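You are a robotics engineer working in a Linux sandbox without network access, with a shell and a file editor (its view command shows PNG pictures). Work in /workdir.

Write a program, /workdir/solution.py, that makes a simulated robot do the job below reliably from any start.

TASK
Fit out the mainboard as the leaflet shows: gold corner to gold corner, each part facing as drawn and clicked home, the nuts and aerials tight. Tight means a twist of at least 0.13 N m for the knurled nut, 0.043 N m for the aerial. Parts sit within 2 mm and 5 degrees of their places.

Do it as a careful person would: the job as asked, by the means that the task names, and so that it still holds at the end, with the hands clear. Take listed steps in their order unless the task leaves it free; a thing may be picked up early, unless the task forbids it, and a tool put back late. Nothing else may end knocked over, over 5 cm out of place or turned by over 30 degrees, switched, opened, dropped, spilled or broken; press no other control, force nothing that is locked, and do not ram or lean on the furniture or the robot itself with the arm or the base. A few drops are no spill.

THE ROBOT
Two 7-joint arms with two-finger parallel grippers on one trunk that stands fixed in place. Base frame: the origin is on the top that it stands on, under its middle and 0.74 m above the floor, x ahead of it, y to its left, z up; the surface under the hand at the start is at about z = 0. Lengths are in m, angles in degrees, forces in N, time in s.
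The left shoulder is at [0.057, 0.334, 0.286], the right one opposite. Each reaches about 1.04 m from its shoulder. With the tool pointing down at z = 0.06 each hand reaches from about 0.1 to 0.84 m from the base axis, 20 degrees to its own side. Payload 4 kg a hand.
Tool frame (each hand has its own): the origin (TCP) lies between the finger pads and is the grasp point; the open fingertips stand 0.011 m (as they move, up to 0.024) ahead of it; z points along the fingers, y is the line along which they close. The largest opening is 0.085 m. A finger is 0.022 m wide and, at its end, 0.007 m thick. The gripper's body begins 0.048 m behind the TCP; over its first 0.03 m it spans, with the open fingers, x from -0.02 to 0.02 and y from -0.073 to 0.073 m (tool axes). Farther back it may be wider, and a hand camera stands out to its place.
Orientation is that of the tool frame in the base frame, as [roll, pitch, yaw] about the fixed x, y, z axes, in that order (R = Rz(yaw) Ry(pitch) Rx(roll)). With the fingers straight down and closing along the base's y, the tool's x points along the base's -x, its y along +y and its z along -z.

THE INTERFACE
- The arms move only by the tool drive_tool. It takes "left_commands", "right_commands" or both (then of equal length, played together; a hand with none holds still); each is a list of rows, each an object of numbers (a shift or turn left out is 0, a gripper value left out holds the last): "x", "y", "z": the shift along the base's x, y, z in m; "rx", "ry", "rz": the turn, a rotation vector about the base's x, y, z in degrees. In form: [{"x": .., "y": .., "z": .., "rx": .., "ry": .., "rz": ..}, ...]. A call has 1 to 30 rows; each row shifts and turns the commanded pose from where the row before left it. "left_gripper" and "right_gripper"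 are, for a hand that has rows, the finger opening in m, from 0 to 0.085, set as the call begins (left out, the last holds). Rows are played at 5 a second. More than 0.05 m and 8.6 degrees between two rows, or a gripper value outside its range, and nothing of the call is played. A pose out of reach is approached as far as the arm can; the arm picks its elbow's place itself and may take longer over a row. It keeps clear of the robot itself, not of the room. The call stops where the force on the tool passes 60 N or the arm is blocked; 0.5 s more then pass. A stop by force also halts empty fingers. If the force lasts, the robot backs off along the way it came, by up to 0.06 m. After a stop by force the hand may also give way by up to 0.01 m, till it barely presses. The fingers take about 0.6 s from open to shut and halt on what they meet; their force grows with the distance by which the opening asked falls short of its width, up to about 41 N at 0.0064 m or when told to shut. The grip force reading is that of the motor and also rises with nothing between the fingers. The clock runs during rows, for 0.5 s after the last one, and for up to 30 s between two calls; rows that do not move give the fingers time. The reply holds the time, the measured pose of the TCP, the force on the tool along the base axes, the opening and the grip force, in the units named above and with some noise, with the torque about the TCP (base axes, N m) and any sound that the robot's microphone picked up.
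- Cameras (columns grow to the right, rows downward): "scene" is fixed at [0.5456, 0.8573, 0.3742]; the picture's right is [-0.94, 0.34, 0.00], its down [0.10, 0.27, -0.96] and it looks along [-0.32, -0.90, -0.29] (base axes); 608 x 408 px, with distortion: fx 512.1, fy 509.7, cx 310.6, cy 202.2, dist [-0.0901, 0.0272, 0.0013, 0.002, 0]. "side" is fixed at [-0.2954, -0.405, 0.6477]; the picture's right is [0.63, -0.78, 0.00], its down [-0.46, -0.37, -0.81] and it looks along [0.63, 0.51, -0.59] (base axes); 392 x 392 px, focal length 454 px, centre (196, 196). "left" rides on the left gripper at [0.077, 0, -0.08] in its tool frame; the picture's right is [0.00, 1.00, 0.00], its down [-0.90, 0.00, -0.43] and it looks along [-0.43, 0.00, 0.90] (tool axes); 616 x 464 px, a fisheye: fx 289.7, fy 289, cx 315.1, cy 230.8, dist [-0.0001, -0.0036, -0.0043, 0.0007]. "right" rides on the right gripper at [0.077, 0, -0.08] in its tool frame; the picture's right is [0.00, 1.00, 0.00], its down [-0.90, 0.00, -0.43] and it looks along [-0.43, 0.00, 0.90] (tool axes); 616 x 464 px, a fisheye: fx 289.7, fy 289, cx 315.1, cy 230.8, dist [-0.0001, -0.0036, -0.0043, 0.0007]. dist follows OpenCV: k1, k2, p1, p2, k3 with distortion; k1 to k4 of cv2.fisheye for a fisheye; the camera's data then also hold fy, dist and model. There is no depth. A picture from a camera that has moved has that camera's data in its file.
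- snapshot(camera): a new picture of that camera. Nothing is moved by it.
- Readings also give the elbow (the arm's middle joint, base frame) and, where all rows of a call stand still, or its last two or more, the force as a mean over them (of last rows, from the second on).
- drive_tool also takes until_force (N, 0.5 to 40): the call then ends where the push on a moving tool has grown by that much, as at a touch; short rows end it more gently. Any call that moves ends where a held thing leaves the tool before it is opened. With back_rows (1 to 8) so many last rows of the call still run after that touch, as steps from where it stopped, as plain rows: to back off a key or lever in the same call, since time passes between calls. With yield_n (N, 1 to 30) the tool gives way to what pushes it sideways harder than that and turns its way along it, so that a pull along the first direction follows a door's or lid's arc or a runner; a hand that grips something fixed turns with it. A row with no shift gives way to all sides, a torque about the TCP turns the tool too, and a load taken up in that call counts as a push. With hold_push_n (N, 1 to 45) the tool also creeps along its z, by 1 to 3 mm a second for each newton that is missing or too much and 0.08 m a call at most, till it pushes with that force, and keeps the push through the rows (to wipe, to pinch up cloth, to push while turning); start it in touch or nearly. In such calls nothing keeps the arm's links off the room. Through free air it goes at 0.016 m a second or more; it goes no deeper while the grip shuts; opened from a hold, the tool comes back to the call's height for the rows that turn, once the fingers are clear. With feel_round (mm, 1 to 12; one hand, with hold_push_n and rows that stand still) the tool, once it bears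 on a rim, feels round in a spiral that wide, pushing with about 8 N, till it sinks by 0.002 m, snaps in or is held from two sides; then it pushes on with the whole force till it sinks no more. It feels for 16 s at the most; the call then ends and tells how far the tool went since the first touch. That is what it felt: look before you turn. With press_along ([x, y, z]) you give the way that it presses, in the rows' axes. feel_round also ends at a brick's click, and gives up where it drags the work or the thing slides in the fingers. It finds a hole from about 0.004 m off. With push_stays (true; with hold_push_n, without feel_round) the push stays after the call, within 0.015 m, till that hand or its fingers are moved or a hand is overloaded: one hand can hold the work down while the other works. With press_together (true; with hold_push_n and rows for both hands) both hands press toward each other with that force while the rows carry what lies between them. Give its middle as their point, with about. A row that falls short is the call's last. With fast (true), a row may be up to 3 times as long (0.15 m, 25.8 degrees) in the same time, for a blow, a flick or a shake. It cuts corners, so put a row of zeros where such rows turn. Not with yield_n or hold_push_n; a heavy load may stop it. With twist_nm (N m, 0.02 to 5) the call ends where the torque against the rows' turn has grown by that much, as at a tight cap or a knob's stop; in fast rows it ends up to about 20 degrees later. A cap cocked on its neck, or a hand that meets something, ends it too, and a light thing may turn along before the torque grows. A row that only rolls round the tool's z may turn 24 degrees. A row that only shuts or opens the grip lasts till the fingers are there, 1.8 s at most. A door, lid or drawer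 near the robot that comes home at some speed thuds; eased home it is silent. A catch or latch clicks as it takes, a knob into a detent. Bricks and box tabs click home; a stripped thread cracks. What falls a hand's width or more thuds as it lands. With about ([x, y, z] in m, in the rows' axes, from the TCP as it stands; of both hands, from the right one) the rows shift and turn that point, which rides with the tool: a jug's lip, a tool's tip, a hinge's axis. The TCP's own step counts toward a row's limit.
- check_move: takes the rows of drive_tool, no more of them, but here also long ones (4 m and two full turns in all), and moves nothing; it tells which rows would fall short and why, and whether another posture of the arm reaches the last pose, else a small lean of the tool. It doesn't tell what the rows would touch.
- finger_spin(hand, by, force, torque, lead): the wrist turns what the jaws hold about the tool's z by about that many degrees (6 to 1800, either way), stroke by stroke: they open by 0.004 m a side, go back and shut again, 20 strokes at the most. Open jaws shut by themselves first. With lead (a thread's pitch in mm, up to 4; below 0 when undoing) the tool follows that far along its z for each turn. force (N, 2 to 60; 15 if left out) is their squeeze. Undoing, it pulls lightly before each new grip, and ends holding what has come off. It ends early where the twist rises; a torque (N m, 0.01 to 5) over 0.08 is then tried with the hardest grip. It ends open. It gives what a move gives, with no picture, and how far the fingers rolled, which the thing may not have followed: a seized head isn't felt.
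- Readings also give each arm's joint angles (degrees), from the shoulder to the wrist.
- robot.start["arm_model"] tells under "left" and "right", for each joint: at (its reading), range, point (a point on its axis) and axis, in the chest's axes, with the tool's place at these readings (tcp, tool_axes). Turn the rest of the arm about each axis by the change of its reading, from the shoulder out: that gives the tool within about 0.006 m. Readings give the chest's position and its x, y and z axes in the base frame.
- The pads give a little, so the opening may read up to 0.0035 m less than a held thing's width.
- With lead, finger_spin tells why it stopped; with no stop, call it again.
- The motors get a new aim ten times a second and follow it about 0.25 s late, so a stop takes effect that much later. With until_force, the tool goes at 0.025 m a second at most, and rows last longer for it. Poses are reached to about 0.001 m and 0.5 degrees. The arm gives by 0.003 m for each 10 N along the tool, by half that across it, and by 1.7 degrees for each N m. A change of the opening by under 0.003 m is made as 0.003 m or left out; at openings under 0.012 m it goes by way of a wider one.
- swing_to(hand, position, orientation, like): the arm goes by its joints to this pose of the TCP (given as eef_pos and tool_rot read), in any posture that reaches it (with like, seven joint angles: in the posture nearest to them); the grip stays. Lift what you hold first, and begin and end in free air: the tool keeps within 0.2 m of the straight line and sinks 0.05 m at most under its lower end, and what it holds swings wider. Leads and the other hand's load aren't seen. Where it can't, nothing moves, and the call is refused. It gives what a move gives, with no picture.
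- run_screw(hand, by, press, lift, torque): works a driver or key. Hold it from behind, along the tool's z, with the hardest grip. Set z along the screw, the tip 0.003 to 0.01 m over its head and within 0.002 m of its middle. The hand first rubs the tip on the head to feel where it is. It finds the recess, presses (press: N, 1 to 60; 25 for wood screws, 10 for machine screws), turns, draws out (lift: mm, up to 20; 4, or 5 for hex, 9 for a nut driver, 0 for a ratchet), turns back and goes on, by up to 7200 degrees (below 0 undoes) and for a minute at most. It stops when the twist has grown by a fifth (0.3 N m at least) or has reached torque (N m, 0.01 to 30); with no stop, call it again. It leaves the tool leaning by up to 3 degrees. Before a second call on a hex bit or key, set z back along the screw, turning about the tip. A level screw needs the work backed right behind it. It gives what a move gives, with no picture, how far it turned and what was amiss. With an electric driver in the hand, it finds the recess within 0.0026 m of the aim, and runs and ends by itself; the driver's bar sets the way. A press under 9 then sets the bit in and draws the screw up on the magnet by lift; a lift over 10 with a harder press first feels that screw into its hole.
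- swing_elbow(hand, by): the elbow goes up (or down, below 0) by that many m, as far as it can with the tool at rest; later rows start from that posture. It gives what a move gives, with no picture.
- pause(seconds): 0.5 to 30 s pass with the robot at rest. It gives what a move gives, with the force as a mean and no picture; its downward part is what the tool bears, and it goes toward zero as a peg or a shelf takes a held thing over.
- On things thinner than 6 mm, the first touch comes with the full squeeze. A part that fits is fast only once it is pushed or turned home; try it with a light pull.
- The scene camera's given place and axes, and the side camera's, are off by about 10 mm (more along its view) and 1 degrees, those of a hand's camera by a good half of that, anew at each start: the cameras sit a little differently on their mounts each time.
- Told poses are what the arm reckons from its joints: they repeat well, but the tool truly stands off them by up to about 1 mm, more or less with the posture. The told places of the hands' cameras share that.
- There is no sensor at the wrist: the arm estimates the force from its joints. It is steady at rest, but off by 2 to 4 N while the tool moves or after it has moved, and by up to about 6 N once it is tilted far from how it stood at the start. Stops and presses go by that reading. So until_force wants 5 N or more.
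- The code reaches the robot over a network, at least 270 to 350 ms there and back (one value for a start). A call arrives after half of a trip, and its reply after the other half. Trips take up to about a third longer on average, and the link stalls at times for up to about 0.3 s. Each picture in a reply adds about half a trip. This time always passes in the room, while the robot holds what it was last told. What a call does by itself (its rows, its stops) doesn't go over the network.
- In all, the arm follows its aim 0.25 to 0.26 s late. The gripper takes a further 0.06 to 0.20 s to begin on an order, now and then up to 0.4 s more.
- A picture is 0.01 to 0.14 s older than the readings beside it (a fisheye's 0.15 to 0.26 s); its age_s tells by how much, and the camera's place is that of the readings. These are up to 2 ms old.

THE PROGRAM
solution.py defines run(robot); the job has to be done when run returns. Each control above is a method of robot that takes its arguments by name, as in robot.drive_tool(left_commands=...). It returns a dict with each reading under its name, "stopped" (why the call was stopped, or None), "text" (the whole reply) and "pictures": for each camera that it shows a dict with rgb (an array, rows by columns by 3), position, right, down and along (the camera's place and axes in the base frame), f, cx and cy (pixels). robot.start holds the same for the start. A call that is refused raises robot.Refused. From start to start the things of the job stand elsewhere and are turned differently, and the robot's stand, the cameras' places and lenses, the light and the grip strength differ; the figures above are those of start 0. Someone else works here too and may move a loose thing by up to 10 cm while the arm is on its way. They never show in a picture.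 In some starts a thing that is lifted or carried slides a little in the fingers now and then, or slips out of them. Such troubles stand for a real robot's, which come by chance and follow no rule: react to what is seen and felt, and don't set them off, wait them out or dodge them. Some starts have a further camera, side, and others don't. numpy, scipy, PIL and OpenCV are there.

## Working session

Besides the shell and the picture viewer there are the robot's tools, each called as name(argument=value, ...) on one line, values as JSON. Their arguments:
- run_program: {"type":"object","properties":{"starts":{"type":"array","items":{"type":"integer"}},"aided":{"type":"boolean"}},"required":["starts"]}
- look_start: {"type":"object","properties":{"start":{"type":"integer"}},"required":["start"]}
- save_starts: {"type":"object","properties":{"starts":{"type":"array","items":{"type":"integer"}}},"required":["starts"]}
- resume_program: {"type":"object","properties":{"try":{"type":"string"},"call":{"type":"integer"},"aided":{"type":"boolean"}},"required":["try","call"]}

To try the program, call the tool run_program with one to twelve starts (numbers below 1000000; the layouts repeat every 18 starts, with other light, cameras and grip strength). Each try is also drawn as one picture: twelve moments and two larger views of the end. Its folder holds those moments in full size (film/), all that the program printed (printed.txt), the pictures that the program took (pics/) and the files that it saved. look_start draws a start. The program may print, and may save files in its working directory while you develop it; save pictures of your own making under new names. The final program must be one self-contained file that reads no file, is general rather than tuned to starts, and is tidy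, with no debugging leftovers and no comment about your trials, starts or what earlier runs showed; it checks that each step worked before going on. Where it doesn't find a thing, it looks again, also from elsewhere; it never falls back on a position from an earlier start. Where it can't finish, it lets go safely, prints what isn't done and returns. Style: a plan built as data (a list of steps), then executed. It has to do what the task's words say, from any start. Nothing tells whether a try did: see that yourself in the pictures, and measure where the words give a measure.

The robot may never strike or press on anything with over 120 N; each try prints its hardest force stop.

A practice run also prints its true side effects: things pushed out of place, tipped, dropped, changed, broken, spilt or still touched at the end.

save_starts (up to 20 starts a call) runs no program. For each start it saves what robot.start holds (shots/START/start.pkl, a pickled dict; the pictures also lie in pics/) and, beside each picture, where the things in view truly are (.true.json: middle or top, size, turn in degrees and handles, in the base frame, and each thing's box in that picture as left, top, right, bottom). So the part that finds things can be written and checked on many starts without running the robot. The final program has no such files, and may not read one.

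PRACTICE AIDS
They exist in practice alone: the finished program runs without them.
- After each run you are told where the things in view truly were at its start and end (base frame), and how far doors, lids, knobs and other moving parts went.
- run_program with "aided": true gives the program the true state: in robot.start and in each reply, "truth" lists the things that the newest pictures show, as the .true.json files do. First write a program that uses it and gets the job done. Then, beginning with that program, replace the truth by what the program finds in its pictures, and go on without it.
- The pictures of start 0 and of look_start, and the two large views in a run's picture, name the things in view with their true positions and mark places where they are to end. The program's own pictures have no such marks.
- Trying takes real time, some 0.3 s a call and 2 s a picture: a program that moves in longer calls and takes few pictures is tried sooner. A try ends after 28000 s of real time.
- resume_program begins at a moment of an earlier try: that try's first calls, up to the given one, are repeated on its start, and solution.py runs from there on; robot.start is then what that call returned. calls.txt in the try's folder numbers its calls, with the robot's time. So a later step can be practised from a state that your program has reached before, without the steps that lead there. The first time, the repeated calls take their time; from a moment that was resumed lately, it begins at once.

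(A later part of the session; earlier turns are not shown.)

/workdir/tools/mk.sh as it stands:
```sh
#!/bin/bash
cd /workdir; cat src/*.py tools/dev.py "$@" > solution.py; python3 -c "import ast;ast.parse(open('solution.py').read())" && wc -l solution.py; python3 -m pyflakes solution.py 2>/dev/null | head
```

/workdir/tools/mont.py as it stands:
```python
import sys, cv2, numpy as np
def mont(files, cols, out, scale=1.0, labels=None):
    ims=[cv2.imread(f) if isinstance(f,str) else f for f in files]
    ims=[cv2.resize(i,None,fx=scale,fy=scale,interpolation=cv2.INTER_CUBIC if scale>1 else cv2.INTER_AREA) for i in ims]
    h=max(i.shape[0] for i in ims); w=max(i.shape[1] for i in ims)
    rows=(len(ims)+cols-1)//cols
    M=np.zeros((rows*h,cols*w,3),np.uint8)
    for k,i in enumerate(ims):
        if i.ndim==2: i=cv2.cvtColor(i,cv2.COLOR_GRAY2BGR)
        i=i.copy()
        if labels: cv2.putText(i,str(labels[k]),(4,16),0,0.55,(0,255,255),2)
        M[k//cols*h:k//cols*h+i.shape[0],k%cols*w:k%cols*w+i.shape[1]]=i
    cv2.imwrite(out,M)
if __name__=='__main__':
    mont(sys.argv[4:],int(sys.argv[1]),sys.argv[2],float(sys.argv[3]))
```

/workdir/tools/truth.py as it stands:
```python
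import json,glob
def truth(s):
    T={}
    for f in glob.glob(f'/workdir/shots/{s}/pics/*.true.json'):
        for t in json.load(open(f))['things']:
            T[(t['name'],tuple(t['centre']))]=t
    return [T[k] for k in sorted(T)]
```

```bash
cd /workdir; cat src/60_rig.py src/70_bench.py
```

```text
# ---------------------------------------------------------------- moving the arms

SAFE_HEIGHT, SWING_HEIGHT = 0.21, 0.33
STILL = {"x": 0.0}
PARKED = {"left": shift(0.30, 0.56, 0.36) @ turn("z", 220) @ DOWN, "right": shift(0.30, -0.56, 0.36) @ turn("z", 140) @ DOWN}


def line(start, end, winding=0, step=0.045, angle=8.0):
    """Poses that lead from start to end; winding adds whole turns (degrees) about the upright."""
    quaternion = Rotation.from_matrix(end[:3, :3] @ start[:3, :3].T).as_quat()
    spin = (np.degrees(2 * np.arctan2(quaternion[2], quaternion[3])) + 180) % 360 - 180 + winding
    lean = pose_twist(inv(start) @ turn("z", -spin) @ end) * [0, 0, 0, 1, 1, 1]
    way = end[:3, 3] - start[:3, 3]
    count = int(np.ceil(max(np.linalg.norm(way) / step, (abs(spin) + np.degrees(np.linalg.norm(lean))) / angle, 0.01)))
    return [pose_of(start[:3, 3] + part * way, (turn("z", part * spin) @ start @ twist_pose(part * lean))[:3, :3])
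            for part in np.arange(1, count + 1) / count]


def rows_through(poses):
    steps = [np.r_[b[:3, 3] - a[:3, 3], np.degrees(pose_twist(b @ inv(a))[3:])] for a, b in zip(poses, poses[1:])]
    return [dict(zip(("x", "y", "z", "rx", "ry", "rz"), step.tolist())) for step in steps]


def at_least(pose, height):
    return raised(pose, max(0.0, height - pose[2, 3]))


def over_the_top(start, end, height, winding, **pace):
    up, over = at_least(start, height), at_least(end, height)
    return line(start, up, **pace) + line(up, over, winding, **pace) + line(over, end, **pace)


class Rig:
    """The robot: its latest readings, its moves and the cameras on its hands."""

    def __init__(self, robot):
        self.robot = robot
        self.reading = robot.start
        self.chains = {hand: Chain(robot.start, hand) for hand in HANDS}
        self.eyes = {hand: Eye(robot.start["pictures"][hand]) for hand in HANDS}
        self.busy = None

    def pose(self, hand):
        return tool_pose(self.reading, hand)

    def width(self, hand):
        return self.reading[hand + "_gripper_width"]

    def joints(self, hand):
        return np.radians(self.reading[hand + "_joint angles"])

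    def call(self, control, **arguments):
        try:
            self.reading = getattr(self.robot, control)(**arguments)
        except self.robot.Refused as refusal:
            raise Trouble(f"{control} was refused: {refusal}") from refusal
        return self.reading

    def drive(self, hand, rows, **options):
        for first in range(0, len(rows), 30):
            if self.call("drive_tool", **{hand + "_commands": rows[first:first + 30]}, **options)["stopped"]:
                break
        return self.reading

    def grip(self, hand, opening):
        return self.drive(hand, [STILL], **{hand + "_gripper": float(np.clip(opening, 0, 0.085))})

    def move(self, hand, target, step=0.03, **options):
        start = self.pose(hand)
        return self.drive(hand, rows_through([start, *line(start, target, step=step)]) + [STILL], **options)

    def settle(self, hand, target):
        """Take out what the joints' friction leaves of a move."""
        for _ in range(4):
            distance, angle = apart(self.pose(hand), target)
            if distance < 0.4 * MM and angle < 0.4:
                break
            self.move(hand, target)

    def route(self, hand, start, joints, end, height):
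        """Which way round to turn on the way to a pose, and the posture that this ends in."""
        chain, options = self.chains[hand], []
        for winding in (0, 360, -360):
            poses = over_the_top(start, end, height, winding, step=0.2, angle=35)
            if len(poses) < 18:
                posture = chain.follow(joints, poses)
                options.append((min(chain.strain(posture[None])[0], 50) + 0.02 * len(poses), winding, posture))
        return min(options, key=lambda option: option[0])[1:]

    def can_visit(self, hand, stations, height=SAFE_HEIGHT):
        """Whether the arm can go to these poses one after the other without meeting the robot or a stop."""
        poses, joints = [self.pose(hand)], self.joints(hand)
        for station in stations:
            winding, joints = self.route(hand, poses[-1], joints, station, height)
            poses += over_the_top(poses[-1], station, height, winding, step=0.6, angle=80)
        try:
            return "fall short" not in self.robot.check_move(**{hand + "_commands": rows_through(poses)})["text"]
        except self.robot.Refused:
            return False

    def swing_over(self, hand, target):
        """Take the hand over a pose by the arm's joints, into the posture that suits that pose best."""
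        posture = self.chains[hand].postures(target)[0][0]
        height = SWING_HEIGHT if np.abs(posture - self.joints(hand))[:6].max() > 0.7 else SAFE_HEIGHT
        if self.pose(hand)[2, 3] < height - 0.01:
            self.move(hand, at_least(self.pose(hand), height), step=0.045)
        over = at_least(target, height)
        self.call("swing_to", hand=hand, position=over[:3, 3].tolist(), like=np.degrees(posture).tolist(),
                  orientation=Rotation.from_matrix(over[:3, :3]).as_euler("xyz", degrees=True).tolist())

    def get_ready(self, hand, stations):
        """Swing over the first of the poses, and tell whether the arm can visit them all from there."""
        try:
            self.swing_over(hand, stations[0])
        except Trouble:
            return False
        return self.can_visit(hand, stations)

    def travel(self, hand, target, height=SAFE_HEIGHT):
        """Up, across and down to a pose in free air."""
        start = self.pose(hand)
        winding, _ = self.route(hand, start, self.joints(hand), target, height)
        if self.drive(hand, rows_through([start, *over_the_top(start, target, height, winding)]))["stopped"]:
            raise Trouble(f"the {hand} arm was stopped on its way: {self.reading['stopped']}")
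        distance, angle = apart(self.pose(hand), target)
        if distance > 5 * MM or angle > 3:
            raise Trouble(f"the {hand} arm fell short by {distance / MM:.0f} mm and {angle:.0f} degrees")

    def park(self, hand):
        if apart(self.pose(hand), PARKED[hand])[0] > 0.01:
            self.swing_over(hand, PARKED[hand])

    def clear_way(self, hand):
        """Take the other arm out of this one's way."""
        self.park(OTHER[hand])
        self.busy = hand

    def look(self, hand):
        self.call("pause", seconds=0.5)
        picture = self.robot.snapshot(camera=hand)["pictures"][hand]
        return View(self.eyes[hand], picture, self.pose(hand)[:3, 3], self.width(hand))


# ---------------------------------------------------------------- what is known of the work place

TRUNK = Body(Shape([rod((0, 0), 55, (0, 75), "black"), box((-115, 80), span(0, 60), (75, 100), "black"),
                    rod((-15, 0), 32, (100, 260), "black")], 8), np.eye(4))
TABLE_MIDDLE, TABLE_RADIUS = np.array([0.3, 0.05]), 0.55
OUTLOOKS = ((0.43, 0.36, 180), (0.26, 0.25, 155), (0.45, 0.08, 120), (0.24, 0.50, 190))
CELL, CORNER, CELLS = 0.008, np.array([-0.2, -0.8]), (130, 200)
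ROOM = 8 * MM
CONVINCING = 0.42


@dataclass(eq=False)
class Part:
    """One part of the job: lying about (pose), fitted (seat, in the board's frame), or neither while in a hand."""
    kind: Kind
    pose: np.ndarray = None
    seat: np.ndarray = None
    holder: Body = None

    @property
    def body(self):
        return Body(self.kind.shape, self.pose)


def levelled(body):
    """A body's pose without the slight tilt that a fit leaves in it."""
    shape, pose = body
    axis = pose[:3, np.abs(pose[2, :3]).argmax()]
    tilt = np.cross(axis * np.sign(axis[2]), [0, 0, 1])
    if np.linalg.norm(tilt) > np.radians(4.5):
        return pose
    return shift(*middle_of(body)) @ twist_pose(np.r_[0, 0, 0, tilt]) @ shift(*-middle_of(body)) @ pose


def cell_of(points):
    return tuple(np.clip(np.rint((points[:, :2] - CORNER) / CELL).astype(int), 0, np.subtract(CELLS, 1)).T)


def clearance(hand, body):
    """How near a body comes to a gripper, if nearer than ROOM; below zero where they overlap."""
    points = apply(inv(hand.pose) @ body.pose, body.shape.cloud)
    near = (np.abs(points - hand.shape.middle) < hand.shape.size / 2 + ROOM).all(1)
    return hand.shape.depths(points[near]).min(initial=ROOM) if near.any() else ROOM


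def tightness(gap):
    return np.inf if gap < -2 * MM else 1.5 * (1 - min(gap, ROOM) / ROOM) ** 2 + 3 * max(0.0, 1 - gap / MM)


class Bench:
    """The board, the parts and whatever else stands on the table, as the hands' cameras have shown them."""

    def __init__(self, rig):
        self.rig = rig
        self.board = None
        self.parts, self.overview, self.recent = [], [], []
        self.heights = np.zeros(CELLS)

    def bodies(self, but=None):
        """The board, then the parts and their holders."""
        parts = [part for part in self.parts if part is not but]
        return [Body(BOARD, self.board), *(part.holder for part in parts if part.holder),
                *(Body(part.kind.shape, self.board @ part.seat) for part in parts if part.seat is not None),
                *(part.body for part in parts if part.pose is not None)]

    def around(self, part):
        """All bodies but the part's own."""
        return self.bodies(but=part) + [part.holder] * bool(part.holder)

    def chart(self):
        """Map how high unknown things may reach: up to where some picture shows the bare wood behind."""
        levels = np.array([0.003, 0.012, 0.025, 0.04, 0.06, 0.09, 0.13, 0.18, 0.27])
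        spots = np.indices(CELLS).reshape(2, -1).T * CELL + CORNER
        free = np.zeros((len(levels), len(spots)), bool)
        for view in self.overview:
            bare = cv2.erode((view.clear & (view.maps[WOOD] > 90)).astype(np.uint8), np.ones((3, 3), np.uint8)) > 0
            free |= [bare[view.index(view.pixels(np.c_[spots, np.full(len(spots), level)]))] for level in levels]
        free[-1] = True
        known = np.zeros(CELLS, np.uint8)
        for shape, pose in self.bodies():
            known[cell_of(apply(pose, shape.cloud))] = 1
        known = cv2.dilate(known, np.ones((5, 5), np.uint8)) > 0
        self.heights = np.where(known, 0, (levels - levels[0])[free.argmax(0)].reshape(CELLS))

    def crowding(self, hand, bodies):
        """A cost for a gripper's nearness to the table, to the bodies and to what the map leaves in doubt."""
        points = apply(hand.pose, hand.shape.cloud[::7])
        cost = 12 * np.clip((self.heights[cell_of(points)] - points[:, 2]) / 0.01 + 0.3, 0, 1).mean()
        cost += tightness(2 * apply(hand.pose, hand.shape.corners)[:, 2].min())
        for body in (TRUNK, *bodies):
            if np.linalg.norm((middle_of(body) - hand.pose[:3, 3])[:2]) < body.shape.radius + 0.16 and cost < np.inf:
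                cost += tightness(clearance(hand, body))
        return cost

    def look_from(self, hand, poses):
        views = []
        for pose in poses:
            if self.rig.get_ready(hand, [pose]):
                self.rig.travel(hand, pose)
                views.append(self.rig.look(hand))
        return views

    def look_round(self, hand, height):
        """Views of this hand's half of the table."""
        side = self.rig.chains[hand].side
        self.rig.clear_way(hand)
        self.rig.grip(hand, 0.085)
        return self.look_from(hand, [shift(x, side * y, height) @ turn("z", side * yaw) @ DOWN for x, y, yaw in OUTLOOKS])

    def circle_board(self, hand):
        """Views of the board from all sides, with the hand at different slants."""
        chain, middle, poses = self.rig.chains[hand], apply(self.board, BOARD.middle), []
        heading = np.degrees(np.arctan2(*(chain.points[1] - middle)[1::-1]))
        for yaw, pitch, roll in ((-80, 0, 0), (-25, -20, 0), (25, 0, 20), (80, 0, 0)):
            slant = turn("z", heading + yaw) @ DOWN @ turn("y", pitch) @ turn("x", roll * chain.side)
            poses.append(shift(*middle - apply(slant @ NOMINAL_MOUNT, 0.27 * unit([0, -0.2, 1]))) @ slant)
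        return self.look_from(hand, poses)

    def survey(self, height):
        """Look the table over with both hands, find the board and calibrate the cameras on it."""
        self.overview = []
        for hand in HANDS:
            views = self.look_round(hand, height)
            sightings = search([lying(BOARD, UPRIGHT)], views, TABLE_MIDDLE, 0.45, play=(5, 1))
            if not sightings:
                raise Trouble("the board is not in sight")
            self.board = sightings[0].fit.pose
            views += self.circle_board(hand)
            fit = calibrate(self.rig.eyes[hand], views, self.board)
            if fit.score < 0.4:
                raise Trouble("the board is not in sight")
            self.board = fit.pose
            self.overview += views
        self.chart()

    def look_at(self, point, earlier=()):
        """A close view of a point, from another side than the earlier ones."""
        slants = [turn("z", yaw) @ DOWN for yaw in range(0, 360, 30)]
        poses = [shift(*point[:2], max(0.16, point[2] + 0.12)) @ slant @ shift(x=aside)
                 for slant in slants for aside in (0.03, 0.07)]
        costs = np.array([self.crowding(gripper(pose, 0.085), ()) + np.linalg.norm(pose[:2, 3] - point[:2]) * 10
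                          + sum(2 * max(0.0, 0.3 + pose[:3, 0] @ view.tool[:3, 0]) for view in earlier) for pose in poses])
        options = [(cost + 0.4 * (hand != self.rig.busy), hand, pose) for hand in HANDS
                   for cost, pose in zip(costs + self.rig.chains[hand].postures(poses)[1], poses) if cost < np.inf]
        for _, hand, pose in sorted(options, key=lambda option: option[0])[:10]:
            self.rig.clear_way(hand)
            if self.rig.width(hand) < 0.08:
                self.rig.grip(hand, 0.085)
            for view in self.look_from(hand, [pose]):
                return view
        raise Trouble("no hand can look there")

    def confirm(self, part, guess):
        """Look at a sighting from close by, and take the part's pose from there if it holds good."""
        shape, point = part.kind.shape, apply(guess.fit.pose, part.kind.shape.middle)
        views = [self.look_at(point)]
        views.append(self.look_at(point, views))
        sightings = search([guess.rest], views, point, 0.025, self.bodies(but=part))
        trace("find", part.kind, guess, sightings, views)
        if not sightings or sightings[0].rank < CONVINCING:
            return False
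        pose = sightings[0].fit.pose
        if guess.rest.holder:
            part.holder = Body(guess.rest.holder, levelled(Body(shape, pose)))
        settled, tilted = (refine(Body(shape, pose), views, slack, self.around(part), reaches=(4, 3, 2))
                           for slack in ((1, 1, 0.5, 0.5, 0.5, 1), (2, 2, 3, 6, 6, 3)))
        is_tilted = tilted.score > 1.03 * settled.score and apart(tilted.pose, settled.pose)[1] > 6
        part.pose = tilted.pose if is_tilted else levelled(Body(shape, settled.pose))
        self.recent = views + self.recent[:6]
        return True

    def find(self, part):
        """Find a part in the overview, first next to the kind that it is stored beside."""
        kind = part.kind
        places = [(middle_of(other.body), 0.14) for other in self.parts if other.kind.name == kind.beside and other.pose is not None]
        for centre, radius in [*places[-1:], (TABLE_MIDDLE, TABLE_RADIUS)]:
            guesses = search(kind.rests, self.overview + self.recent, centre, radius, self.bodies(but=part))
            if any(self.confirm(part, guess) for guess in guesses[:3] if guess.rank > 0.6 * CONVINCING):
                return True
        return False

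    def follow_part(self, part, view):
        """Correct a lying part's pose by one more view; False if it is no longer there."""
        fit = refine(part.body, [view], (2, 2, 0.6, 0.4, 0.4, 2), self.around(part), reaches=(6, 4, 2))
        trace("fit", "hover", part.kind, fit, view)
        if fit.score > 0.3:
            part.pose = levelled(Body(part.kind.shape, fit.pose))
        return fit.score > 0.3

    def follow_board(self, view, held=()):
        """Correct the board's pose by one more view."""
        fit = refine(Body(BOARD, self.board), [view], (2, 2, 1, 0.15, 0.15, 0.6), [*self.bodies()[1:], *held], (6, 4, 2))
        trace("board", f"v{view.number} s{fit.score:.2f}", pose_twist(inv(self.board) @ fit.pose) * np.repeat([1000, 57.3], 3))
        if fit.score < 0.3:
            raise Trouble("the board is not where it was")
        self.board = fit.pose
```

```bash
cd /workdir; cat src/80_plan.py src/90_job.py tools/dev.py tools/lib.py
```

```text
# ---------------------------------------------------------------- choosing hands and grips

Pick = namedtuple("Pick", "cost part way seating")
Meeting = namedtuple("Meeting", "cost way spin")
MEETING_PLACE = np.array([0.38, 0.0, 0.25])
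HANDOVER_COST = 5.0
TO_TAKE, TO_LET_GO = (16 * MM, 10 * MM, 6 * MM), (10 * MM, 6 * MM)


class Way(namedtuple("Way", "cost hand place grip opening")):
    """A hand with a grip on a part at a place, and how wide it can open there."""

    @property
    def pose(self):
        return self.place @ self.grip.pose


def by_cost(options):
    return sorted((option for option in options if option.cost < np.inf), key=lambda option: option.cost)


def site_grips(part):
    """Grips from above on a part as it lies, as deep as what it lies on allows; each with the part's pose."""
    floor = apply(part.pose, part.kind.shape.corners)[:, 2].min()
    for site, place in itertools.product(part.kind.sites, part.kind.alike(part.pose)):
        closing, down = np.eye(3)[site.axis], -place[2, :3]
        if abs(closing @ down) > 0.4:
            continue
        height = (apply(place, site.point * MM)[2] - floor) / MM
        down = unit(down - closing * (closing @ down))
        for lean, sign in itertools.product(np.radians([0, -15, 15, -30, 30, -60, 60]), (1, -1)):
            approach = np.cos(lean) * down + np.sin(lean) * np.cross(closing, down)
            depth = min(9.0, (height - 2.2 - 11 * abs(np.sin(lean))) / np.cos(lean))
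            if depth > 0 and approach[2] > -0.6:
                yield place, grip_at(site.point + depth * approach, sign * closing, approach, site.width, 3 * abs(lean))


def meeting_places(giver, taker, side):
    """Poses of a part at the meeting place that turn two tool axes (in its frame) each toward its own arm."""
    across = -side * unit(giver - taker)
    other = unit(np.cross(across, np.eye(3)[np.abs(across).argmin()]))
    frame = pose_of(np.zeros(3), np.array([np.cross(across, other), across, other]))
    return np.array([shift(*MEETING_PLACE) @ turn("z", yaw) @ turn("y", roll) @ frame
                     for yaw in (0, -25, 25) for roll in range(0, 360, 20)])


class Planner:
    """Rates the ways to take, pass and fit a part by the arms' ease and the room that the grippers have."""

    def __init__(self, bench):
        self.bench, self.chains = bench, bench.rig.chains

    def ways(self, hand, options, bodies, spares):
        """The options (a part's pose and a grip) that a hand can carry out from above, best first."""
        options = [(place, grip) for place, grip in options if (place @ grip.pose)[2, 2] < -0.45]
        if not options:
            return []
        ways, strains = [], self.chains[hand].postures([place @ grip.pose for place, grip in options])[1]
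        for (place, grip), strain in zip(options, strains):
            for opening in {min(grip.width + spare, 0.085) for spare in spares if strain < np.inf}:
                crowding = self.bench.crowding(gripper(place @ grip.pose, opening), bodies)
                ways.append(Way(grip.cost + strain + crowding - opening + grip.width, hand, place, grip, opening))
        best = {}
        for way in by_cost(ways):
            best.setdefault((way.grip, way.place.tobytes()), way)
        return list(best.values())

    def seatings(self, hand, part, seat, grips):
        places = part.kind.alike(self.bench.board @ seat)
        return self.ways(hand, itertools.product(places, grips), self.bench.around(part), TO_LET_GO)

    def fitting_grips(self, hand, part, seat):
        """The grips with which a hand can fit a part, each with its best seating."""
        return {way.grip: way for way in reversed(self.seatings(hand, part, seat, part.kind.grips))}

    def meetings(self, hand, kind, grip, fitting):
        """The ways in which the other hand can take a part that this one holds, with one of the fitting grips."""
        options = []
        for (taking, seating), spin in itertools.product(fitting.items(), kind.turns):
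            giver = gripper(turn("z", -spin) @ grip.pose, grip.width + TO_LET_GO[0])
            if giver.pose[:3, 2] @ taking.pose[:3, 2] < 0.5:
                taker = gripper(taking.pose, min(taking.width + 12 * MM, 0.085))
                lenses = np.linalg.norm(((giver.pose - taker.pose) @ NOMINAL_MOUNT)[:3, 3])
                options.append(Meeting(seating.cost + tightness(clearance(taker, giver)) - 2 * lenses, taking, spin))
        meetings = []
        for cost, taking, spin in by_cost(options)[:4]:
            giving = turn("z", -spin) @ grip.pose
            places = meeting_places(giving[:3, 2], taking.pose[:3, 2], self.chains[hand].side)
            strains = self.chains[hand].postures(places @ giving)[1] + self.chains[OTHER[hand]].postures(places @ taking.pose)[1]
            strains += np.clip((places @ giving)[:, 2, 2] + 0.4, 0, None) * 3 + np.clip((places @ taking.pose)[:, 2, 2] + 0.4, 0, None) * 3
            opening = min(taking.width + 12 * MM, 0.085)
            meetings += [Meeting(cost + strain, Way(cost, OTHER[hand], place, taking, opening), spin)
                         for place, strain in zip(places, strains)]
        return by_cost(meetings)

    def picks(self, part, seat):
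        """The ways to pick a part up: to fit it with the same grip or, failing that, to pass it on."""
        fitting = {hand: self.fitting_grips(hand, part, seat) for hand in HANDS}
        bodies, picks = self.bench.bodies(), []
        for hand in HANDS:
            for way in self.ways(hand, itertools.product(part.kind.alike(part.pose), fitting[hand]), bodies, TO_TAKE):
                picks.append(Pick(way.cost + fitting[hand][way.grip].cost, part, way, fitting[hand][way.grip]))
        if min((pick.cost for pick in picks), default=np.inf) > 2 * HANDOVER_COST:
            for way in by_cost(way for hand in HANDS for way in self.ways(hand, site_grips(part), bodies, TO_TAKE))[:6]:
                for meeting in self.meetings(way.hand, part.kind, way.grip, fitting[OTHER[way.hand]])[:1]:
                    picks.append(Pick(way.cost + meeting.cost + HANDOVER_COST, part, way, None))
        return by_cost(picks)


# ---------------------------------------------------------------- the job

Step = namedtuple("Step", "kind seat action amount")

# In the leaflet's order: the kind of part, its seat on the board (mm), and how it goes home, with what
# force (N) or twist (N m).
PLAN = [
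    Step("processor", (-62, 16, 22), "lay", 8),
    Step("heat sink", (-62, 16, 28), "lay", 8),
    Step("knurled nut", (-62, -42, 33), "screw", 0.18),
    Step("knurled nut", (-62, 74, 33), "screw", 0.18),
    Step("fan", (-62, 16, 60), "click", 22),
    Step("memory module", (0, 12, 20), "click", 30),
    Step("memory module", (25, 12, 20), "click", 30),
    Step("power module", (63, 35, 20), "click", 30),
    Step("graphics card", (-53.4, -79.45, 20), "click", 30),
    Step("boot stick", (110, -55, 22), "click", 25),
    Step("drive", (110, 40, 10), "click", 30),
    Step("aerial", (-114, -12, 33.6), "screw", 0.06),
    Step("aerial", (-114, 62, 33.6), "screw", 0.06),
]

# The plainest things are looked for first, so that they hide no longer behind the others.
SEARCH_ORDER = ("graphics card", "processor", "heat sink", "fan", "power module", "aerial", "memory module",
                "boot stick", "drive", "knurled nut")


@dataclass
class Hold:
    """A part in a hand; its grip is the one measured, and ready tells whether it can be fitted with that."""
    hand: str
    part: Part
    grip: Grip
    ready: bool


def clamped(tool, place, grip):
    """The grip that jaws get when they shut at a tool pose: they centre and square the part."""
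    offset = pose_twist(inv(tool) @ place @ grip.pose) * [1, 0, 1, 0, 1, 0]
    return Grip(grip.pose @ inv(twist_pose(offset)), grip.width)


class Job:
    def __init__(self, robot):
        self.rig = Rig(robot)
        self.bench = Bench(self.rig)
        self.planner = Planner(self.bench)
        self.hold = None

    def prepare(self):
        self.bench.survey(0.25)
        self.bench.parts = [Part(KINDS[name]) for name in SEARCH_ORDER for step in PLAN if step.kind == name]
        for part in self.bench.parts:
            self.bench.find(part)
        stick, memory = (next(part for part in self.bench.parts if part.kind.name == name) for name in ("boot stick", "memory module"))
        if stick.pose is not None and memory.pose is not None and stick.pose[:3, 0] @ memory.pose[:3, 0] < 0:
            stick.pose = stick.pose @ turn("z", 180)
        self.bench.chart()

    def held_body(self):
        return Body(self.hold.part.kind.shape, self.rig.pose(self.hold.hand) @ inv(self.hold.grip.pose))

    def check_hold(self):
        if not -3.5 * MM < self.rig.width(self.hold.hand) - self.hold.grip.width < 2.5 * MM:
            raise Trouble(f"the {self.hold.part.kind.name} is not in the fingers as it should be")

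    def measure_grip(self, view, others=()):
        """See how far the part has slid down in the fingers."""
        shape, pose = self.held_body()
        closing = view.tool[:3, 1]
        down = unit([0, 0, -1] + closing * closing[2])
        frame = pose_of(view.tool[:3, 3] + 0.015 * view.tool[:3, 2], np.c_[np.cross(closing, down), closing, down])
        slides = (0, 3, 6, 9, 12, 16, -3)
        fits = [refine(Body(shape, shift(*slide * MM * down) @ pose), [view], (0.5, 0.2, 1.5, 0.3, 0.8, 0.3), others, (4, 2), frame)
                for slide in slides]
        fit = max(zip(fits, slides), key=lambda option: option[0].score - 0.03 * (option[1] != 0))[0]
        trace("fit", f"held {np.array([f.score for f in fits])} d{pose_twist(inv(frame) @ fit.pose @ inv(pose) @ frame) * np.repeat([1000, 57.3], 3)}", self.hold.part.kind, fit, view)
        self.hold.grip = Grip(inv(fit.pose) @ view.tool, self.hold.grip.width)

    def close_on(self, way, place):
        """Go in along the fingers to a grip on a part at a place, and shut them."""
        hand, target = way.hand, place @ way.grip.pose
        self.rig.settle(hand, target @ shift(z=-0.032))
        self.rig.move(hand, target, until_force=8)
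        if apart(self.rig.pose(hand), target)[0] > 3 * MM:
            raise Trouble("the fingers met something on their way in")
        self.rig.settle(hand, target)
        return clamped(self.rig.pose(hand), place, way.grip)

    def pick_up(self, step):
        rig, seat = self.rig, shift_mm(*step.seat)
        parts = [part for part in self.bench.parts if part.kind.name == step.kind and part.pose is not None]
        for _, part, way, seating in by_cost(pick for part in parts for pick in self.planner.picks(part, seat))[:8]:
            trace("pick", step.kind, f"{_:.1f} {way.cost:.1f}", way.hand, way.opening, way.pose[:3, 3], way.pose[:3, 2], bool(seating))
            rig.clear_way(way.hand)
            if rig.get_ready(way.hand, [way.pose, *([seating.pose] if seating else [])]):
                break
        else:
            raise Trouble(f"no hand can take a {step.kind}")
        hand, part.pose = way.hand, way.place
        rig.grip(hand, way.opening)
        rig.travel(hand, way.pose @ shift(z=-0.05))
        if not self.bench.follow_part(part, rig.look(hand)):
            raise Trouble(f"the {step.kind} is not where it was")
        self.hold = Hold(hand, part, self.close_on(way, part.pose), bool(seating))
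        rig.grip(hand, part.kind.shut * MM)
        self.check_hold()
        part.pose = None
        rig.move(hand, raised(rig.pose(hand), 0.03), step=0.006)
        self.check_hold()

    def hand_over(self, step):
        rig, hold = self.rig, self.hold
        giver, taker, kind = hold.hand, OTHER[hold.hand], hold.part.kind
        fitting = self.planner.fitting_grips(taker, hold.part, shift_mm(*step.seat))
        for _, way, spin in self.planner.meetings(giver, kind, hold.grip, fitting)[:12]:
            trace("meeting", f"{_:.1f}", way.pose[:3, 2], (way.place @ turn("z", -spin) @ hold.grip.pose)[:3, 2])
            if rig.can_visit(giver, [way.place @ turn("z", -spin) @ hold.grip.pose]):
                break
        else:
            raise Trouble("the hands cannot meet")
        hold.grip = Grip(turn("z", -spin) @ hold.grip.pose, hold.grip.width)
        rig.travel(giver, way.place @ hold.grip.pose)
        self.check_hold()
        own_view = rig.look(giver)
        self.measure_grip(own_view)
        place = self.held_body().pose
        rig.grip(taker, way.opening)
        rig.swing_over(taker, place @ way.grip.pose @ shift(z=-0.12))
        rig.travel(taker, place @ way.grip.pose @ shift(z=-0.12), 0)
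        rig.travel(taker, place @ way.grip.pose @ shift(z=-0.04), 0)
        view = rig.look(taker)
        fit = refine(Body(kind.shape, place), [view, own_view], (2, 2, 2, 2, 2, 2), [gripper(own_view.tool, hold.grip.width)], (8, 5, 3))
        trace("fit", f"taker {(middle_of(Body(kind.shape, fit.pose)) - middle_of(Body(kind.shape, place))) * 1000}", kind, fit, view)
        grip = self.close_on(way, fit.pose)
        rig.grip(taker, kind.shut * MM)
        self.hold = Hold(taker, hold.part, grip, True)
        self.check_hold()
        rig.grip(giver, hold.grip.width + TO_LET_GO[0])
        rig.move(giver, rig.pose(giver) @ shift(z=-0.1))
        rig.clear_way(taker)

    def line_up(self, step):
        """Bring the held part just over its seat; gives the way that it is to go on."""
        rig, hold = self.rig, self.hold
        hand, seat, rim = hold.hand, shift_mm(*step.seat), hold.part.kind.rim * MM
        for way in self.planner.seatings(hand, hold.part, seat, [hold.grip])[:6]:
            if rig.can_visit(hand, [way.pose]):
                break
        else:
            raise Trouble("the seat cannot be reached with this grip")
        seat = inv(self.bench.board) @ way.place
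        rig.travel(hand, raised(way.pose, rim + 0.04))
        for height in (0.012, 0.004):
            self.check_hold()
            view = rig.look(hand)
            self.measure_grip(view)
            self.bench.follow_board(view, [self.held_body()])
            rig.settle(hand, raised(self.bench.board @ seat @ hold.grip.pose, rim + height))
        return way._replace(place=self.bench.board @ seat, grip=hold.grip)

    def gap(self, way):
        """How far the held part stands over its seat (mm)."""
        return (self.rig.pose(way.hand)[2, 3] - way.pose[2, 3]) / MM

    def press(self, way, force, **options):
        self.rig.drive(way.hand, [STILL] * (5 if options else 10), hold_push_n=force, press_along=[0, 0, -1], **options)
        trace("gap", round(self.gap(way), 1))
        return "snap" in self.rig.reading["text"].split("heard:")[-1] and "heard:" in self.rig.reading["text"]

    def enter(self, step, way):
        """Lower the part until it bears, and feel for the way in if that is on the rim."""
        self.rig.move(way.hand, raised(way.pose, -3 * MM), step=0.002, until_force=6)
        trace("gap", round(self.gap(way), 1))
        heard = "heard: snap" in self.rig.reading["text"]
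        if self.gap(way) > self.hold.part.kind.rim - 2:
            heard = self.press(way, step.amount if step.action == "click" else 10, feel_round=4)
        return heard

    def lay(self, step, way):
        self.enter(step, way)
        return self.gap(way) < 2

    def click(self, step, way):
        return self.enter(step, way) or self.press(way, step.amount) or self.press(way, step.amount + 5, feel_round=4)

    def screw(self, step, way):
        self.enter(step, way)
        if self.gap(way) > self.hold.part.kind.rim - 1:
            return False
        for _ in range(6):
            text = self.rig.call("finger_spin", hand=way.hand, by=1080, force=15, torque=step.amount, lead=1.0)["text"]
            trace("gap", round(self.gap(way), 1))
            if "rose to the torque" in text:
                return True
        raise Trouble("it does not get tight")

    def fit(self, step):
        rig, hold = self.rig, self.hold
        for _ in range(3):
            way = self.line_up(step)
            if getattr(self, step.action)(step, way):
                break
            rig.move(hold.hand, raised(rig.pose(hold.hand), 0.02))
        else:
            raise Trouble("it does not go home")
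        if step.action != "screw":
            rig.grip(hold.hand, way.opening)
        rig.move(hold.hand, rig.pose(hold.hand) @ shift(z=-0.05), step=0.015)
        self.hold, hold.part.seat = None, inv(self.bench.board) @ way.place
        view = rig.look(hold.hand)
        self.bench.follow_board(view)
        body = Body(hold.part.kind.shape, self.bench.board @ hold.part.seat)
        fit = refine(body, [view], (0.5, 0.5, 3, 2, 2, 1), self.bench.around(hold.part), (5, 3))
        trace("fit", f"home {pose_twist(inv(body.pose) @ fit.pose) * np.repeat([1000, 57.3], 3)}", hold.part.kind, fit, view)

    def carry_out(self, step):
        trace("step", step)
        self.pick_up(step)
        if not self.hold.ready:
            self.hand_over(step)
        self.fit(step)


def run(robot):
    job = Job(robot)
    job.prepare()
    for step in PLAN:
        job.carry_out(step)
    for hand in HANDS:
        job.rig.park(hand)


# ================= development harness
import pickle as _pk, time as _time
np.set_printoptions(precision=2, suppress=True, linewidth=190)
_LOG = open('log.txt', 'a')
_N = [0]
def log(*a):
    print(*a, file=_LOG, flush=True)
_look = Rig.look
def _dev_look(self, hand):
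    self.call("pause", seconds=0.5)
    reply = self.robot.snapshot(camera=hand); picture = reply["pictures"][hand]
    view = View(self.eyes[hand], picture, self.pose(hand)[:3, 3], self.width(hand))
    view.number = _N[0]; _N[0] += 1; view.truth = reply.get("truth")
    _pk.dump(dict(pic=picture, hand=hand, truth=reply.get('truth'), mount=self.eyes[hand].mount, rd={k: v for k, v in self.reading.items() if k not in ('pictures', 'truth')}), open(f'v{view.number:03d}.pkl', 'wb'))
    log(f'  look {view.number} {hand}')
    return view
Rig.look = _dev_look
_call = Rig.call
def _dev_call(self, control, **a):
    r = _call(self, control, **a)
    hand = a.get('hand') or next((h for h in HANDS if h + '_commands' in a), None)
    if hand:
        t = [l[:170] for l in r["text"].split("\n") if not l.startswith(("left_", "right_", "chest", "clock", "truth")) and "joints allow" not in l]
        opts = {k: v for k, v in a.items() if 'commands' not in k and k not in ('hand', 'position', 'orientation', 'like')}
        log(f"    {r['clock']:.0f} {control[:5]} {hand[0]} n{len(a.get(hand + '_commands', ()))} {opts or ''} p{(np.array(r[hand + '_eef_pos']) * 1000).round(1)} q{np.round(r[hand + '_joint angles']).astype(int)} Fz{r[hand + '_contact_force'][2]} w{r[hand + '_gripper_width'] * 1000:.1f}", '|'.join(t).replace("the force on the tool changed by as much as was asked; the commanded pose now lies on the row's line, as far along as the tool got", "UF"))
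    return r
Rig.call = _dev_call
_KN={'processor':'processor','heat sink':'heat sink','knurled nut':'knurled nut','small fan':'fan','memory module':'memory module','power module':'power module','graphics card':'graphics card','boot stick':'boot stick','solid-state drive':'drive','aerial':'aerial'}
def _err(kind, pose, view):
    m = apply(pose, kind.shape.middle)
    ts = [t for t in getattr(view, 'truth', None) or () if _KN.get(t['name']) == kind.name]
    if not ts: return f'at {(m*1000).round(1)}'
    t = min(ts, key=lambda t: np.linalg.norm(m - t['centre']))
    return f"at {(m*1000).round(0)} err {((m - t['centre'])*1000).round(1)} yaw {(yaw_of(pose) - t['yaw'] + 180) % 360 - 180:.0f} tilt {np.degrees(np.arccos(np.clip(pose[2,2],-1,1))):.0f}/{t['tilt']}"
def trace(what, *a):
    if what == 'find':
        kind, guess, sightings, views = a
        s = sightings[0] if sightings else None
        log(f"FIND {kind.name} v{[v.number for v in views]} guess {guess.rank:.2f}" if guess else f"FIND {kind.name} v{[v.number for v in views]}", f"close {s.rank:.2f} o{s.fit.outline:.2f} c{s.fit.colour:.2f} {_err(kind, s.fit.pose, views[-1])}" if s else 'none')
    elif what == 'fit':
        tag, kind, fit, view = a
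        log(f"FIT {tag} {kind.name} v{view.number} s{fit.score:.2f} o{fit.outline:.2f} c{fit.colour:.2f} {_err(kind, fit.pose, view)}")
    else:
        log(what.upper(), *a)
import glob,pickle,sys,time
sys.path.insert(0,'/workdir/tools')
from mont import mont
for _f in sorted(glob.glob('/workdir/src/*.py')): exec(compile(open(_f).read(),_f,'exec'))
np.set_printoptions(precision=2,suppress=True,linewidth=190)
CAL8={'right':np.array([-2.8315,-4.7833,-2.6204,-4.4176,6.6179,2.6875])/1000,'left':np.array([5.2659,3.846,10.6876,-0.6184,8.8816,-4.9653])/1000}
OFF8={'right':np.array([1.448,-1.018,-.334])/1000,'left':np.array([.154,.53,.03])/1000}
B8=shift(0.317,-0.003)@turn('z',-93.03)@shift_mm(-0.6,-0.15)
_eyes={}
def view8(f,h):
    d=pickle.load(open('/workdir/runs/'+f+'.pkl','rb')); pic=d['pic']; rd=d['rd']
    if h not in _eyes: _eyes[h]=Eye(pic); _eyes[h].mount=NOMINAL_MOUNT@twist_pose(CAL8[h])
    if h+'_eef_pos' in rd: p=rd[h+'_eef_pos']; w=rd[h+'_gripper_width']
    else: p=np.array(pic['position'])-OFF8[h]-np.array([pic['right'],pic['down'],pic['along']]).T@NOMINAL_MOUNT[:3,:3].T@NOMINAL_MOUNT[:3,3]; w=.085
    v=View(_eyes[h],pic,p,w); v.rgb=pic['rgb']; v.rd=rd; return v
def draw(v,bodies,others=(),size=None,at=None,zoom=2,gam=0.75,cols=((0,255,0),(255,0,255),(0,255,255),(255,255,0))):
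    im=(255*(v.rgb[...,::-1]/255)**gam).astype(np.uint8); H,W=im.shape[:2]
    if size is None: x0,y0,w,h=0,0,W,H
    else:
        c=v.pixels(middle_of(bodies[0]) if at is None else np.array(at)); w,h=size if hasattr(size,'__len__') else (size,size)
        x0=int(np.clip(c[0]-w/2,0,W-w)); y0=int(np.clip(c[1]-h/2,0,H-h))
    im=cv2.resize(im[y0:y0+h,x0:x0+w],None,fx=zoom,fy=zoom,interpolation=cv2.INTER_CUBIC)
    for k,b in enumerate(bodies):
        keep=v.fingers
        if b is v.fingers: v.fingers=Body(b.shape,shift(9,9,9))
        e=edge_candidates(v,b,[o for o in [*bodies,*others] if o is not b],2); v.fingers=keep
        if e is None: continue
        for p in (v.pixels(e[0])-[x0,y0]+.5)*zoom-.5: cv2.circle(im,(int(round(p[0]*8)),int(round(p[1]*8))),7,cols[k%len(cols)],-1,cv2.LINE_AA,3)
    return im
from truth import truth
import os
def rundir(s): return sorted(glob.glob(f'/workdir/runs/*_start{s}'))[-1]
def load(d,numbers=None,cal=True):
    "views of a run folder; mounts from cal file if there"
    eyes={}; out=[]
    files=sorted(glob.glob(d+'/v*.pkl')) if numbers is None else [f'{d}/v{n:03d}.pkl' for n in numbers]
    for f in files:
        r=pickle.load(open(f,'rb')); h=r['hand']
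        if h not in eyes: eyes[h]=Eye(r['pic'])
        eyes[h].mount=r['mount']
        v=View(eyes[h],r['pic'],r['rd'][h+'_eef_pos'],r['rd'][h+'_gripper_width']); v.rgb=r['pic']['rgb']; v.rd=r['rd']; v.hand=h; v.truth=r['truth']; v.number=int(f[-7:-4]); out.append(v)
    if cal and os.path.exists(d+'/cal.pkl'):
        c=pickle.load(open(d+'/cal.pkl','rb'))
        for h in eyes: eyes[h].mount=c[h][0]
    return out
def sdir(s): return glob.glob(f'/workdir/runs/01[789]_start{s}')[0]
def tw(T): return pose_twist(T)*np.repeat([1000,180/np.pi],3)
SH={'processor':'PROCESSOR','heat sink':'HEAT_SINK','knurled nut':'NUT','small fan':'FAN','memory module':'MEMORY','power module':'POWER_MODULE','graphics card':'CARD','boot stick':'STICK','solid-state drive':'DRIVE','aerial':'AERIAL'}
def true_bodies(s,things=None):
    out=[]
    for t in things or truth(s%18):
        if t['name'] not in SH: continue
        S=globals()[SH[t['name']]]; c=np.array(t['centre'])
        if t['tilt']<45: R=[turn('z',t['yaw'])]
        elif S is NUT: R=[turn('z',t['yaw']+a)@turn('y',90) for a in (0,90,180,270)]
        else: R=[turn('z',t['yaw']+a)@turn('y',90) for a in (0,90,180,270)]
        out.append((t['name'],[Body(S,shift(*c)@r@shift(*-S.middle)) for r in R]))
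    return out
KN={'processor':'processor','heat sink':'heat sink','knurled nut':'knurled nut','small fan':'fan','memory module':'memory module','power module':'power module','graphics card':'graphics card','boot stick':'boot stick','solid-state drive':'drive','aerial':'aerial'}
```

```bash
cd /workdir; bash tools/mk.sh
```

```text
1612 solution.py
```

run_program(starts=[8,21,22], aided=true)

```text
start 8: the program crashed; ended at 977 s after 405 calls; force stops 0; side effects: none; picture: runs/022_start8/film.png
truly, at the start (base frame, m): mainboard test stand middle [0.317, -0.003, 0.021], turned -93.0 degrees; processor middle [0.468, -0.081, 0.021], turned -90.0 degrees; heat sink middle [0.391, -0.252, 0.019], turned -5.0 degrees; memory module middle [0.293, 0.174, 0.023], turned -90.0 degrees; memory module middle [0.293, 0.216, 0.023], turned -90.0 degrees; graphics card middle [0.462, 0.023, 0.04], turned -90.0 degrees; power module middle [0.411, 0.343, 0.005], turned 158.0 degrees; solid-state drive middle [0.273, 0.26, 0.056], turned -90.0 degrees; boot stick middle [0.359, 0.258, 0.027], turned -90.0 degrees; small fan middle [0.121, -0.05, 0.008], turned -122.0 degrees; knurled nut middle [0.297, -0.18, 0.01], turned 60.0 degrees; aerial middle [0.443, 0.22, 0.041], turned -90.0 degrees; knurled nut middle [0.117, -0.172, 0.01], turned -152.0 degrees; aerial middle [0.418, 0.264, 0.041], turned -90.0 degrees; mainboard leaflet middle [0.615, -0.023, 0.133], turned -91.0 degrees; display module middle [0.426, 0.43, 0.007], turned -90.0 degrees
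truly, at the end (base frame, m): mainboard test stand middle [0.316, -0.003, 0.021], turned -93.0 degrees; processor middle [0.336, 0.059, 0.025], turned -93.0 degrees; heat sink middle [0.335, 0.059, 0.047], turned -93.0 degrees; memory module middle [0.293, 0.174, 0.023], turned -90.0 degrees; memory module middle [0.293, 0.216, 0.023], turned -90.0 degrees; graphics card middle [0.462, 0.023, 0.04], turned -90.0 degrees; power module middle [0.411, 0.343, 0.005], turned 158.0 degrees; solid-state drive middle [0.273, 0.26, 0.056], turned -90.0 degrees; boot stick middle [0.359, 0.258, 0.027], turned -90.0 degrees; small fan middle [0.121, -0.05, 0.008], turned -122.0 degrees; knurled nut middle [0.277, 0.061, 0.047], turned 65.0 degrees; aerial middle [0.443, 0.22, 0.041], turned -90.0 degrees; knurled nut middle [0.117, -0.172, 0.01], turned -152.0 degrees; aerial middle [0.418, 0.264, 0.041], turned -90.0 degrees; lid catch middle [0.236, 0.355, 0.009], turned -90.0 degrees; timer knob middle [0.298, 0.377, 0.007], turned -90.0 degrees
Traceback (most recent call last):
  File "solution.py", line 1564, in run
    job.carry_out(step)
    ~~~~~~~~~~~~~^^^^^^
  File "solution.py", line 1554, in carry_out
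    self.pick_up(step)
    ~~~~~~~~~~~~^^^^^^
  File "solution.py", line 1434, in pick_up
    raise Trouble(f"no hand can take a {step.kind}")
<run_path>.Trouble: no hand can take a knurled nut

start 21: the program crashed; ended at 945 s after 389 calls; force stops 0; side effects: none; picture: runs/022_start21/film.png
truly, at the start (base frame, m): mainboard test stand middle [0.303, -0.06, 0.021], turned -91.0 degrees; processor middle [0.47, -0.133, 0.021], turned -95.0 degrees; heat sink middle [0.087, -0.155, 0.019], turned 169.0 degrees; memory module middle [0.293, 0.124, 0.023], turned -90.0 degrees; memory module middle [0.293, 0.166, 0.023], turned -90.0 degrees; graphics card middle [0.462, -0.027, 0.04], turned -90.0 degrees; power module middle [0.344, 0.267, 0.005], turned -107.0 degrees; solid-state drive middle [0.273, 0.21, 0.056], turned -90.0 degrees; boot stick middle [0.359, 0.208, 0.027], turned -90.0 degrees; small fan middle [0.283, -0.252, 0.008], turned 71.0 degrees; knurled nut middle [0.442, -0.216, 0.01], turned 119.0 degrees; aerial middle [0.443, 0.17, 0.041], turned -90.0 degrees; knurled nut middle [0.159, -0.007, 0.01], turned -84.0 degrees; aerial middle [0.418, 0.214, 0.041], turned -90.0 degrees; mainboard leaflet middle [0.622, -0.059, 0.133], turned -89.0 degrees; timer knob middle [0.298, 0.327, 0.007], turned -90.0 degrees
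truly, at the end (base frame, m): mainboard test stand middle [0.303, -0.06, 0.021], turned -91.0 degrees; processor middle [0.32, 0.003, 0.025], turned -91.0 degrees; heat sink middle [0.32, 0.002, 0.047], turned 89.0 degrees; memory module middle [0.293, 0.124, 0.023], turned -90.0 degrees; memory module middle [0.293, 0.166, 0.023], turned -90.0 degrees; graphics card middle [0.462, -0.027, 0.04], turned -90.0 degrees; power module middle [0.344, 0.267, 0.005], turned -107.0 degrees; solid-state drive middle [0.273, 0.21, 0.056], turned -90.0 degrees; boot stick middle [0.359, 0.208, 0.027], turned -90.0 degrees; small fan middle [0.283, -0.252, 0.008], turned 71.0 degrees; knurled nut middle [0.262, 0.003, 0.047], turned 158.0 degrees; aerial middle [0.443, 0.17, 0.041], turned -90.0 degrees; knurled nut middle [0.165, 0.083, 0.009], turned -42.0 degrees; aerial middle [0.418, 0.214, 0.041], turned -90.0 degrees; lid catch middle [0.236, 0.305, 0.009], turned -90.0 degrees; valve plate middle [0.338, -0.495, 0.01], turned -90.0 degrees
Traceback (most recent call last):
  File "solution.py", line 1564, in run
    job.carry_out(step)
    ~~~~~~~~~~~~~^^^^^^
  File "solution.py", line 1554, in carry_out
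    self.pick_up(step)
    ~~~~~~~~~~~~^^^^^^
  File "solution.py", line 1439, in pick_up
    raise Trouble(f"the {step.kind} is not where it was")
<run_path>.Trouble: the knurled nut is not where it was

start 22: the program crashed; ended at 898 s after 370 calls; force stops 0; side effects: none; picture: runs/022_start22/film.png
truly, at the start (base frame, m): mainboard test stand middle [0.275, -0.004, 0.021], turned -92.0 degrees; processor middle [0.468, -0.081, 0.021], turned -90.0 degrees; heat sink middle [0.284, -0.242, 0.019], turned -93.0 degrees; memory module middle [0.293, 0.174, 0.023], turned -90.0 degrees; memory module middle [0.293, 0.216, 0.023], turned -90.0 degrees; graphics card middle [0.462, 0.023, 0.04], turned -90.0 degrees; power module middle [0.487, 0.341, 0.005], turned 119.0 degrees; solid-state drive middle [0.273, 0.26, 0.056], turned -90.0 degrees; boot stick middle [0.359, 0.258, 0.027], turned -90.0 degrees; small fan middle [0.41, -0.218, 0.008], turned 126.0 degrees; knurled nut middle [0.492, -0.282, 0.01], turned -165.0 degrees; aerial middle [0.443, 0.22, 0.041], turned -90.0 degrees; knurled nut middle [0.144, -0.201, 0.01], turned -44.0 degrees; aerial middle [0.418, 0.264, 0.041], turned -90.0 degrees; display module middle [0.426, 0.43, 0.007], turned -90.0 degrees; small pump middle [0.363, 0.435, 0.018], turned -90.0 degrees
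truly, at the end (base frame, m): mainboard test stand middle [0.275, -0.004, 0.021], turned -92.0 degrees; processor middle [0.292, 0.057, 0.025], turned -92.0 degrees; heat sink middle [0.293, 0.057, 0.047], turned -92.0 degrees; memory module middle [0.293, 0.174, 0.023], turned -90.0 degrees; memory module middle [0.293, 0.216, 0.023], turned -90.0 degrees; graphics card middle [0.462, 0.023, 0.04], turned -90.0 degrees; power module middle [0.487, 0.341, 0.005], turned 119.0 degrees; solid-state drive middle [0.273, 0.26, 0.056], turned -90.0 degrees; boot stick middle [0.359, 0.258, 0.027], turned -90.0 degrees; small fan middle [0.41, -0.218, 0.008], turned 126.0 degrees; knurled nut middle [0.235, 0.059, 0.047], turned 126.0 degrees; aerial middle [0.443, 0.22, 0.041], turned -90.0 degrees; knurled nut middle [0.144, -0.201, 0.01], turned -44.0 degrees; aerial middle [0.418, 0.264, 0.041], turned -90.0 degrees; air valve middle [0.298, 0.435, 0.018], turned -90.0 degrees; timer knob middle [0.298, 0.377, 0.007], turned -90.0 degrees
Traceback (most recent call last):
  File "solution.py", line 1564, in run
    job.carry_out(step)
    ~~~~~~~~~~~~~^^^^^^
  File "solution.py", line 1554, in carry_out
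    self.pick_up(step)
    ~~~~~~~~~~~~^^^^^^
  File "solution.py", line 1439, in pick_up
    raise Trouble(f"the {step.kind} is not where it was")
<run_path>.Trouble: the knurled nut is not where it was
```

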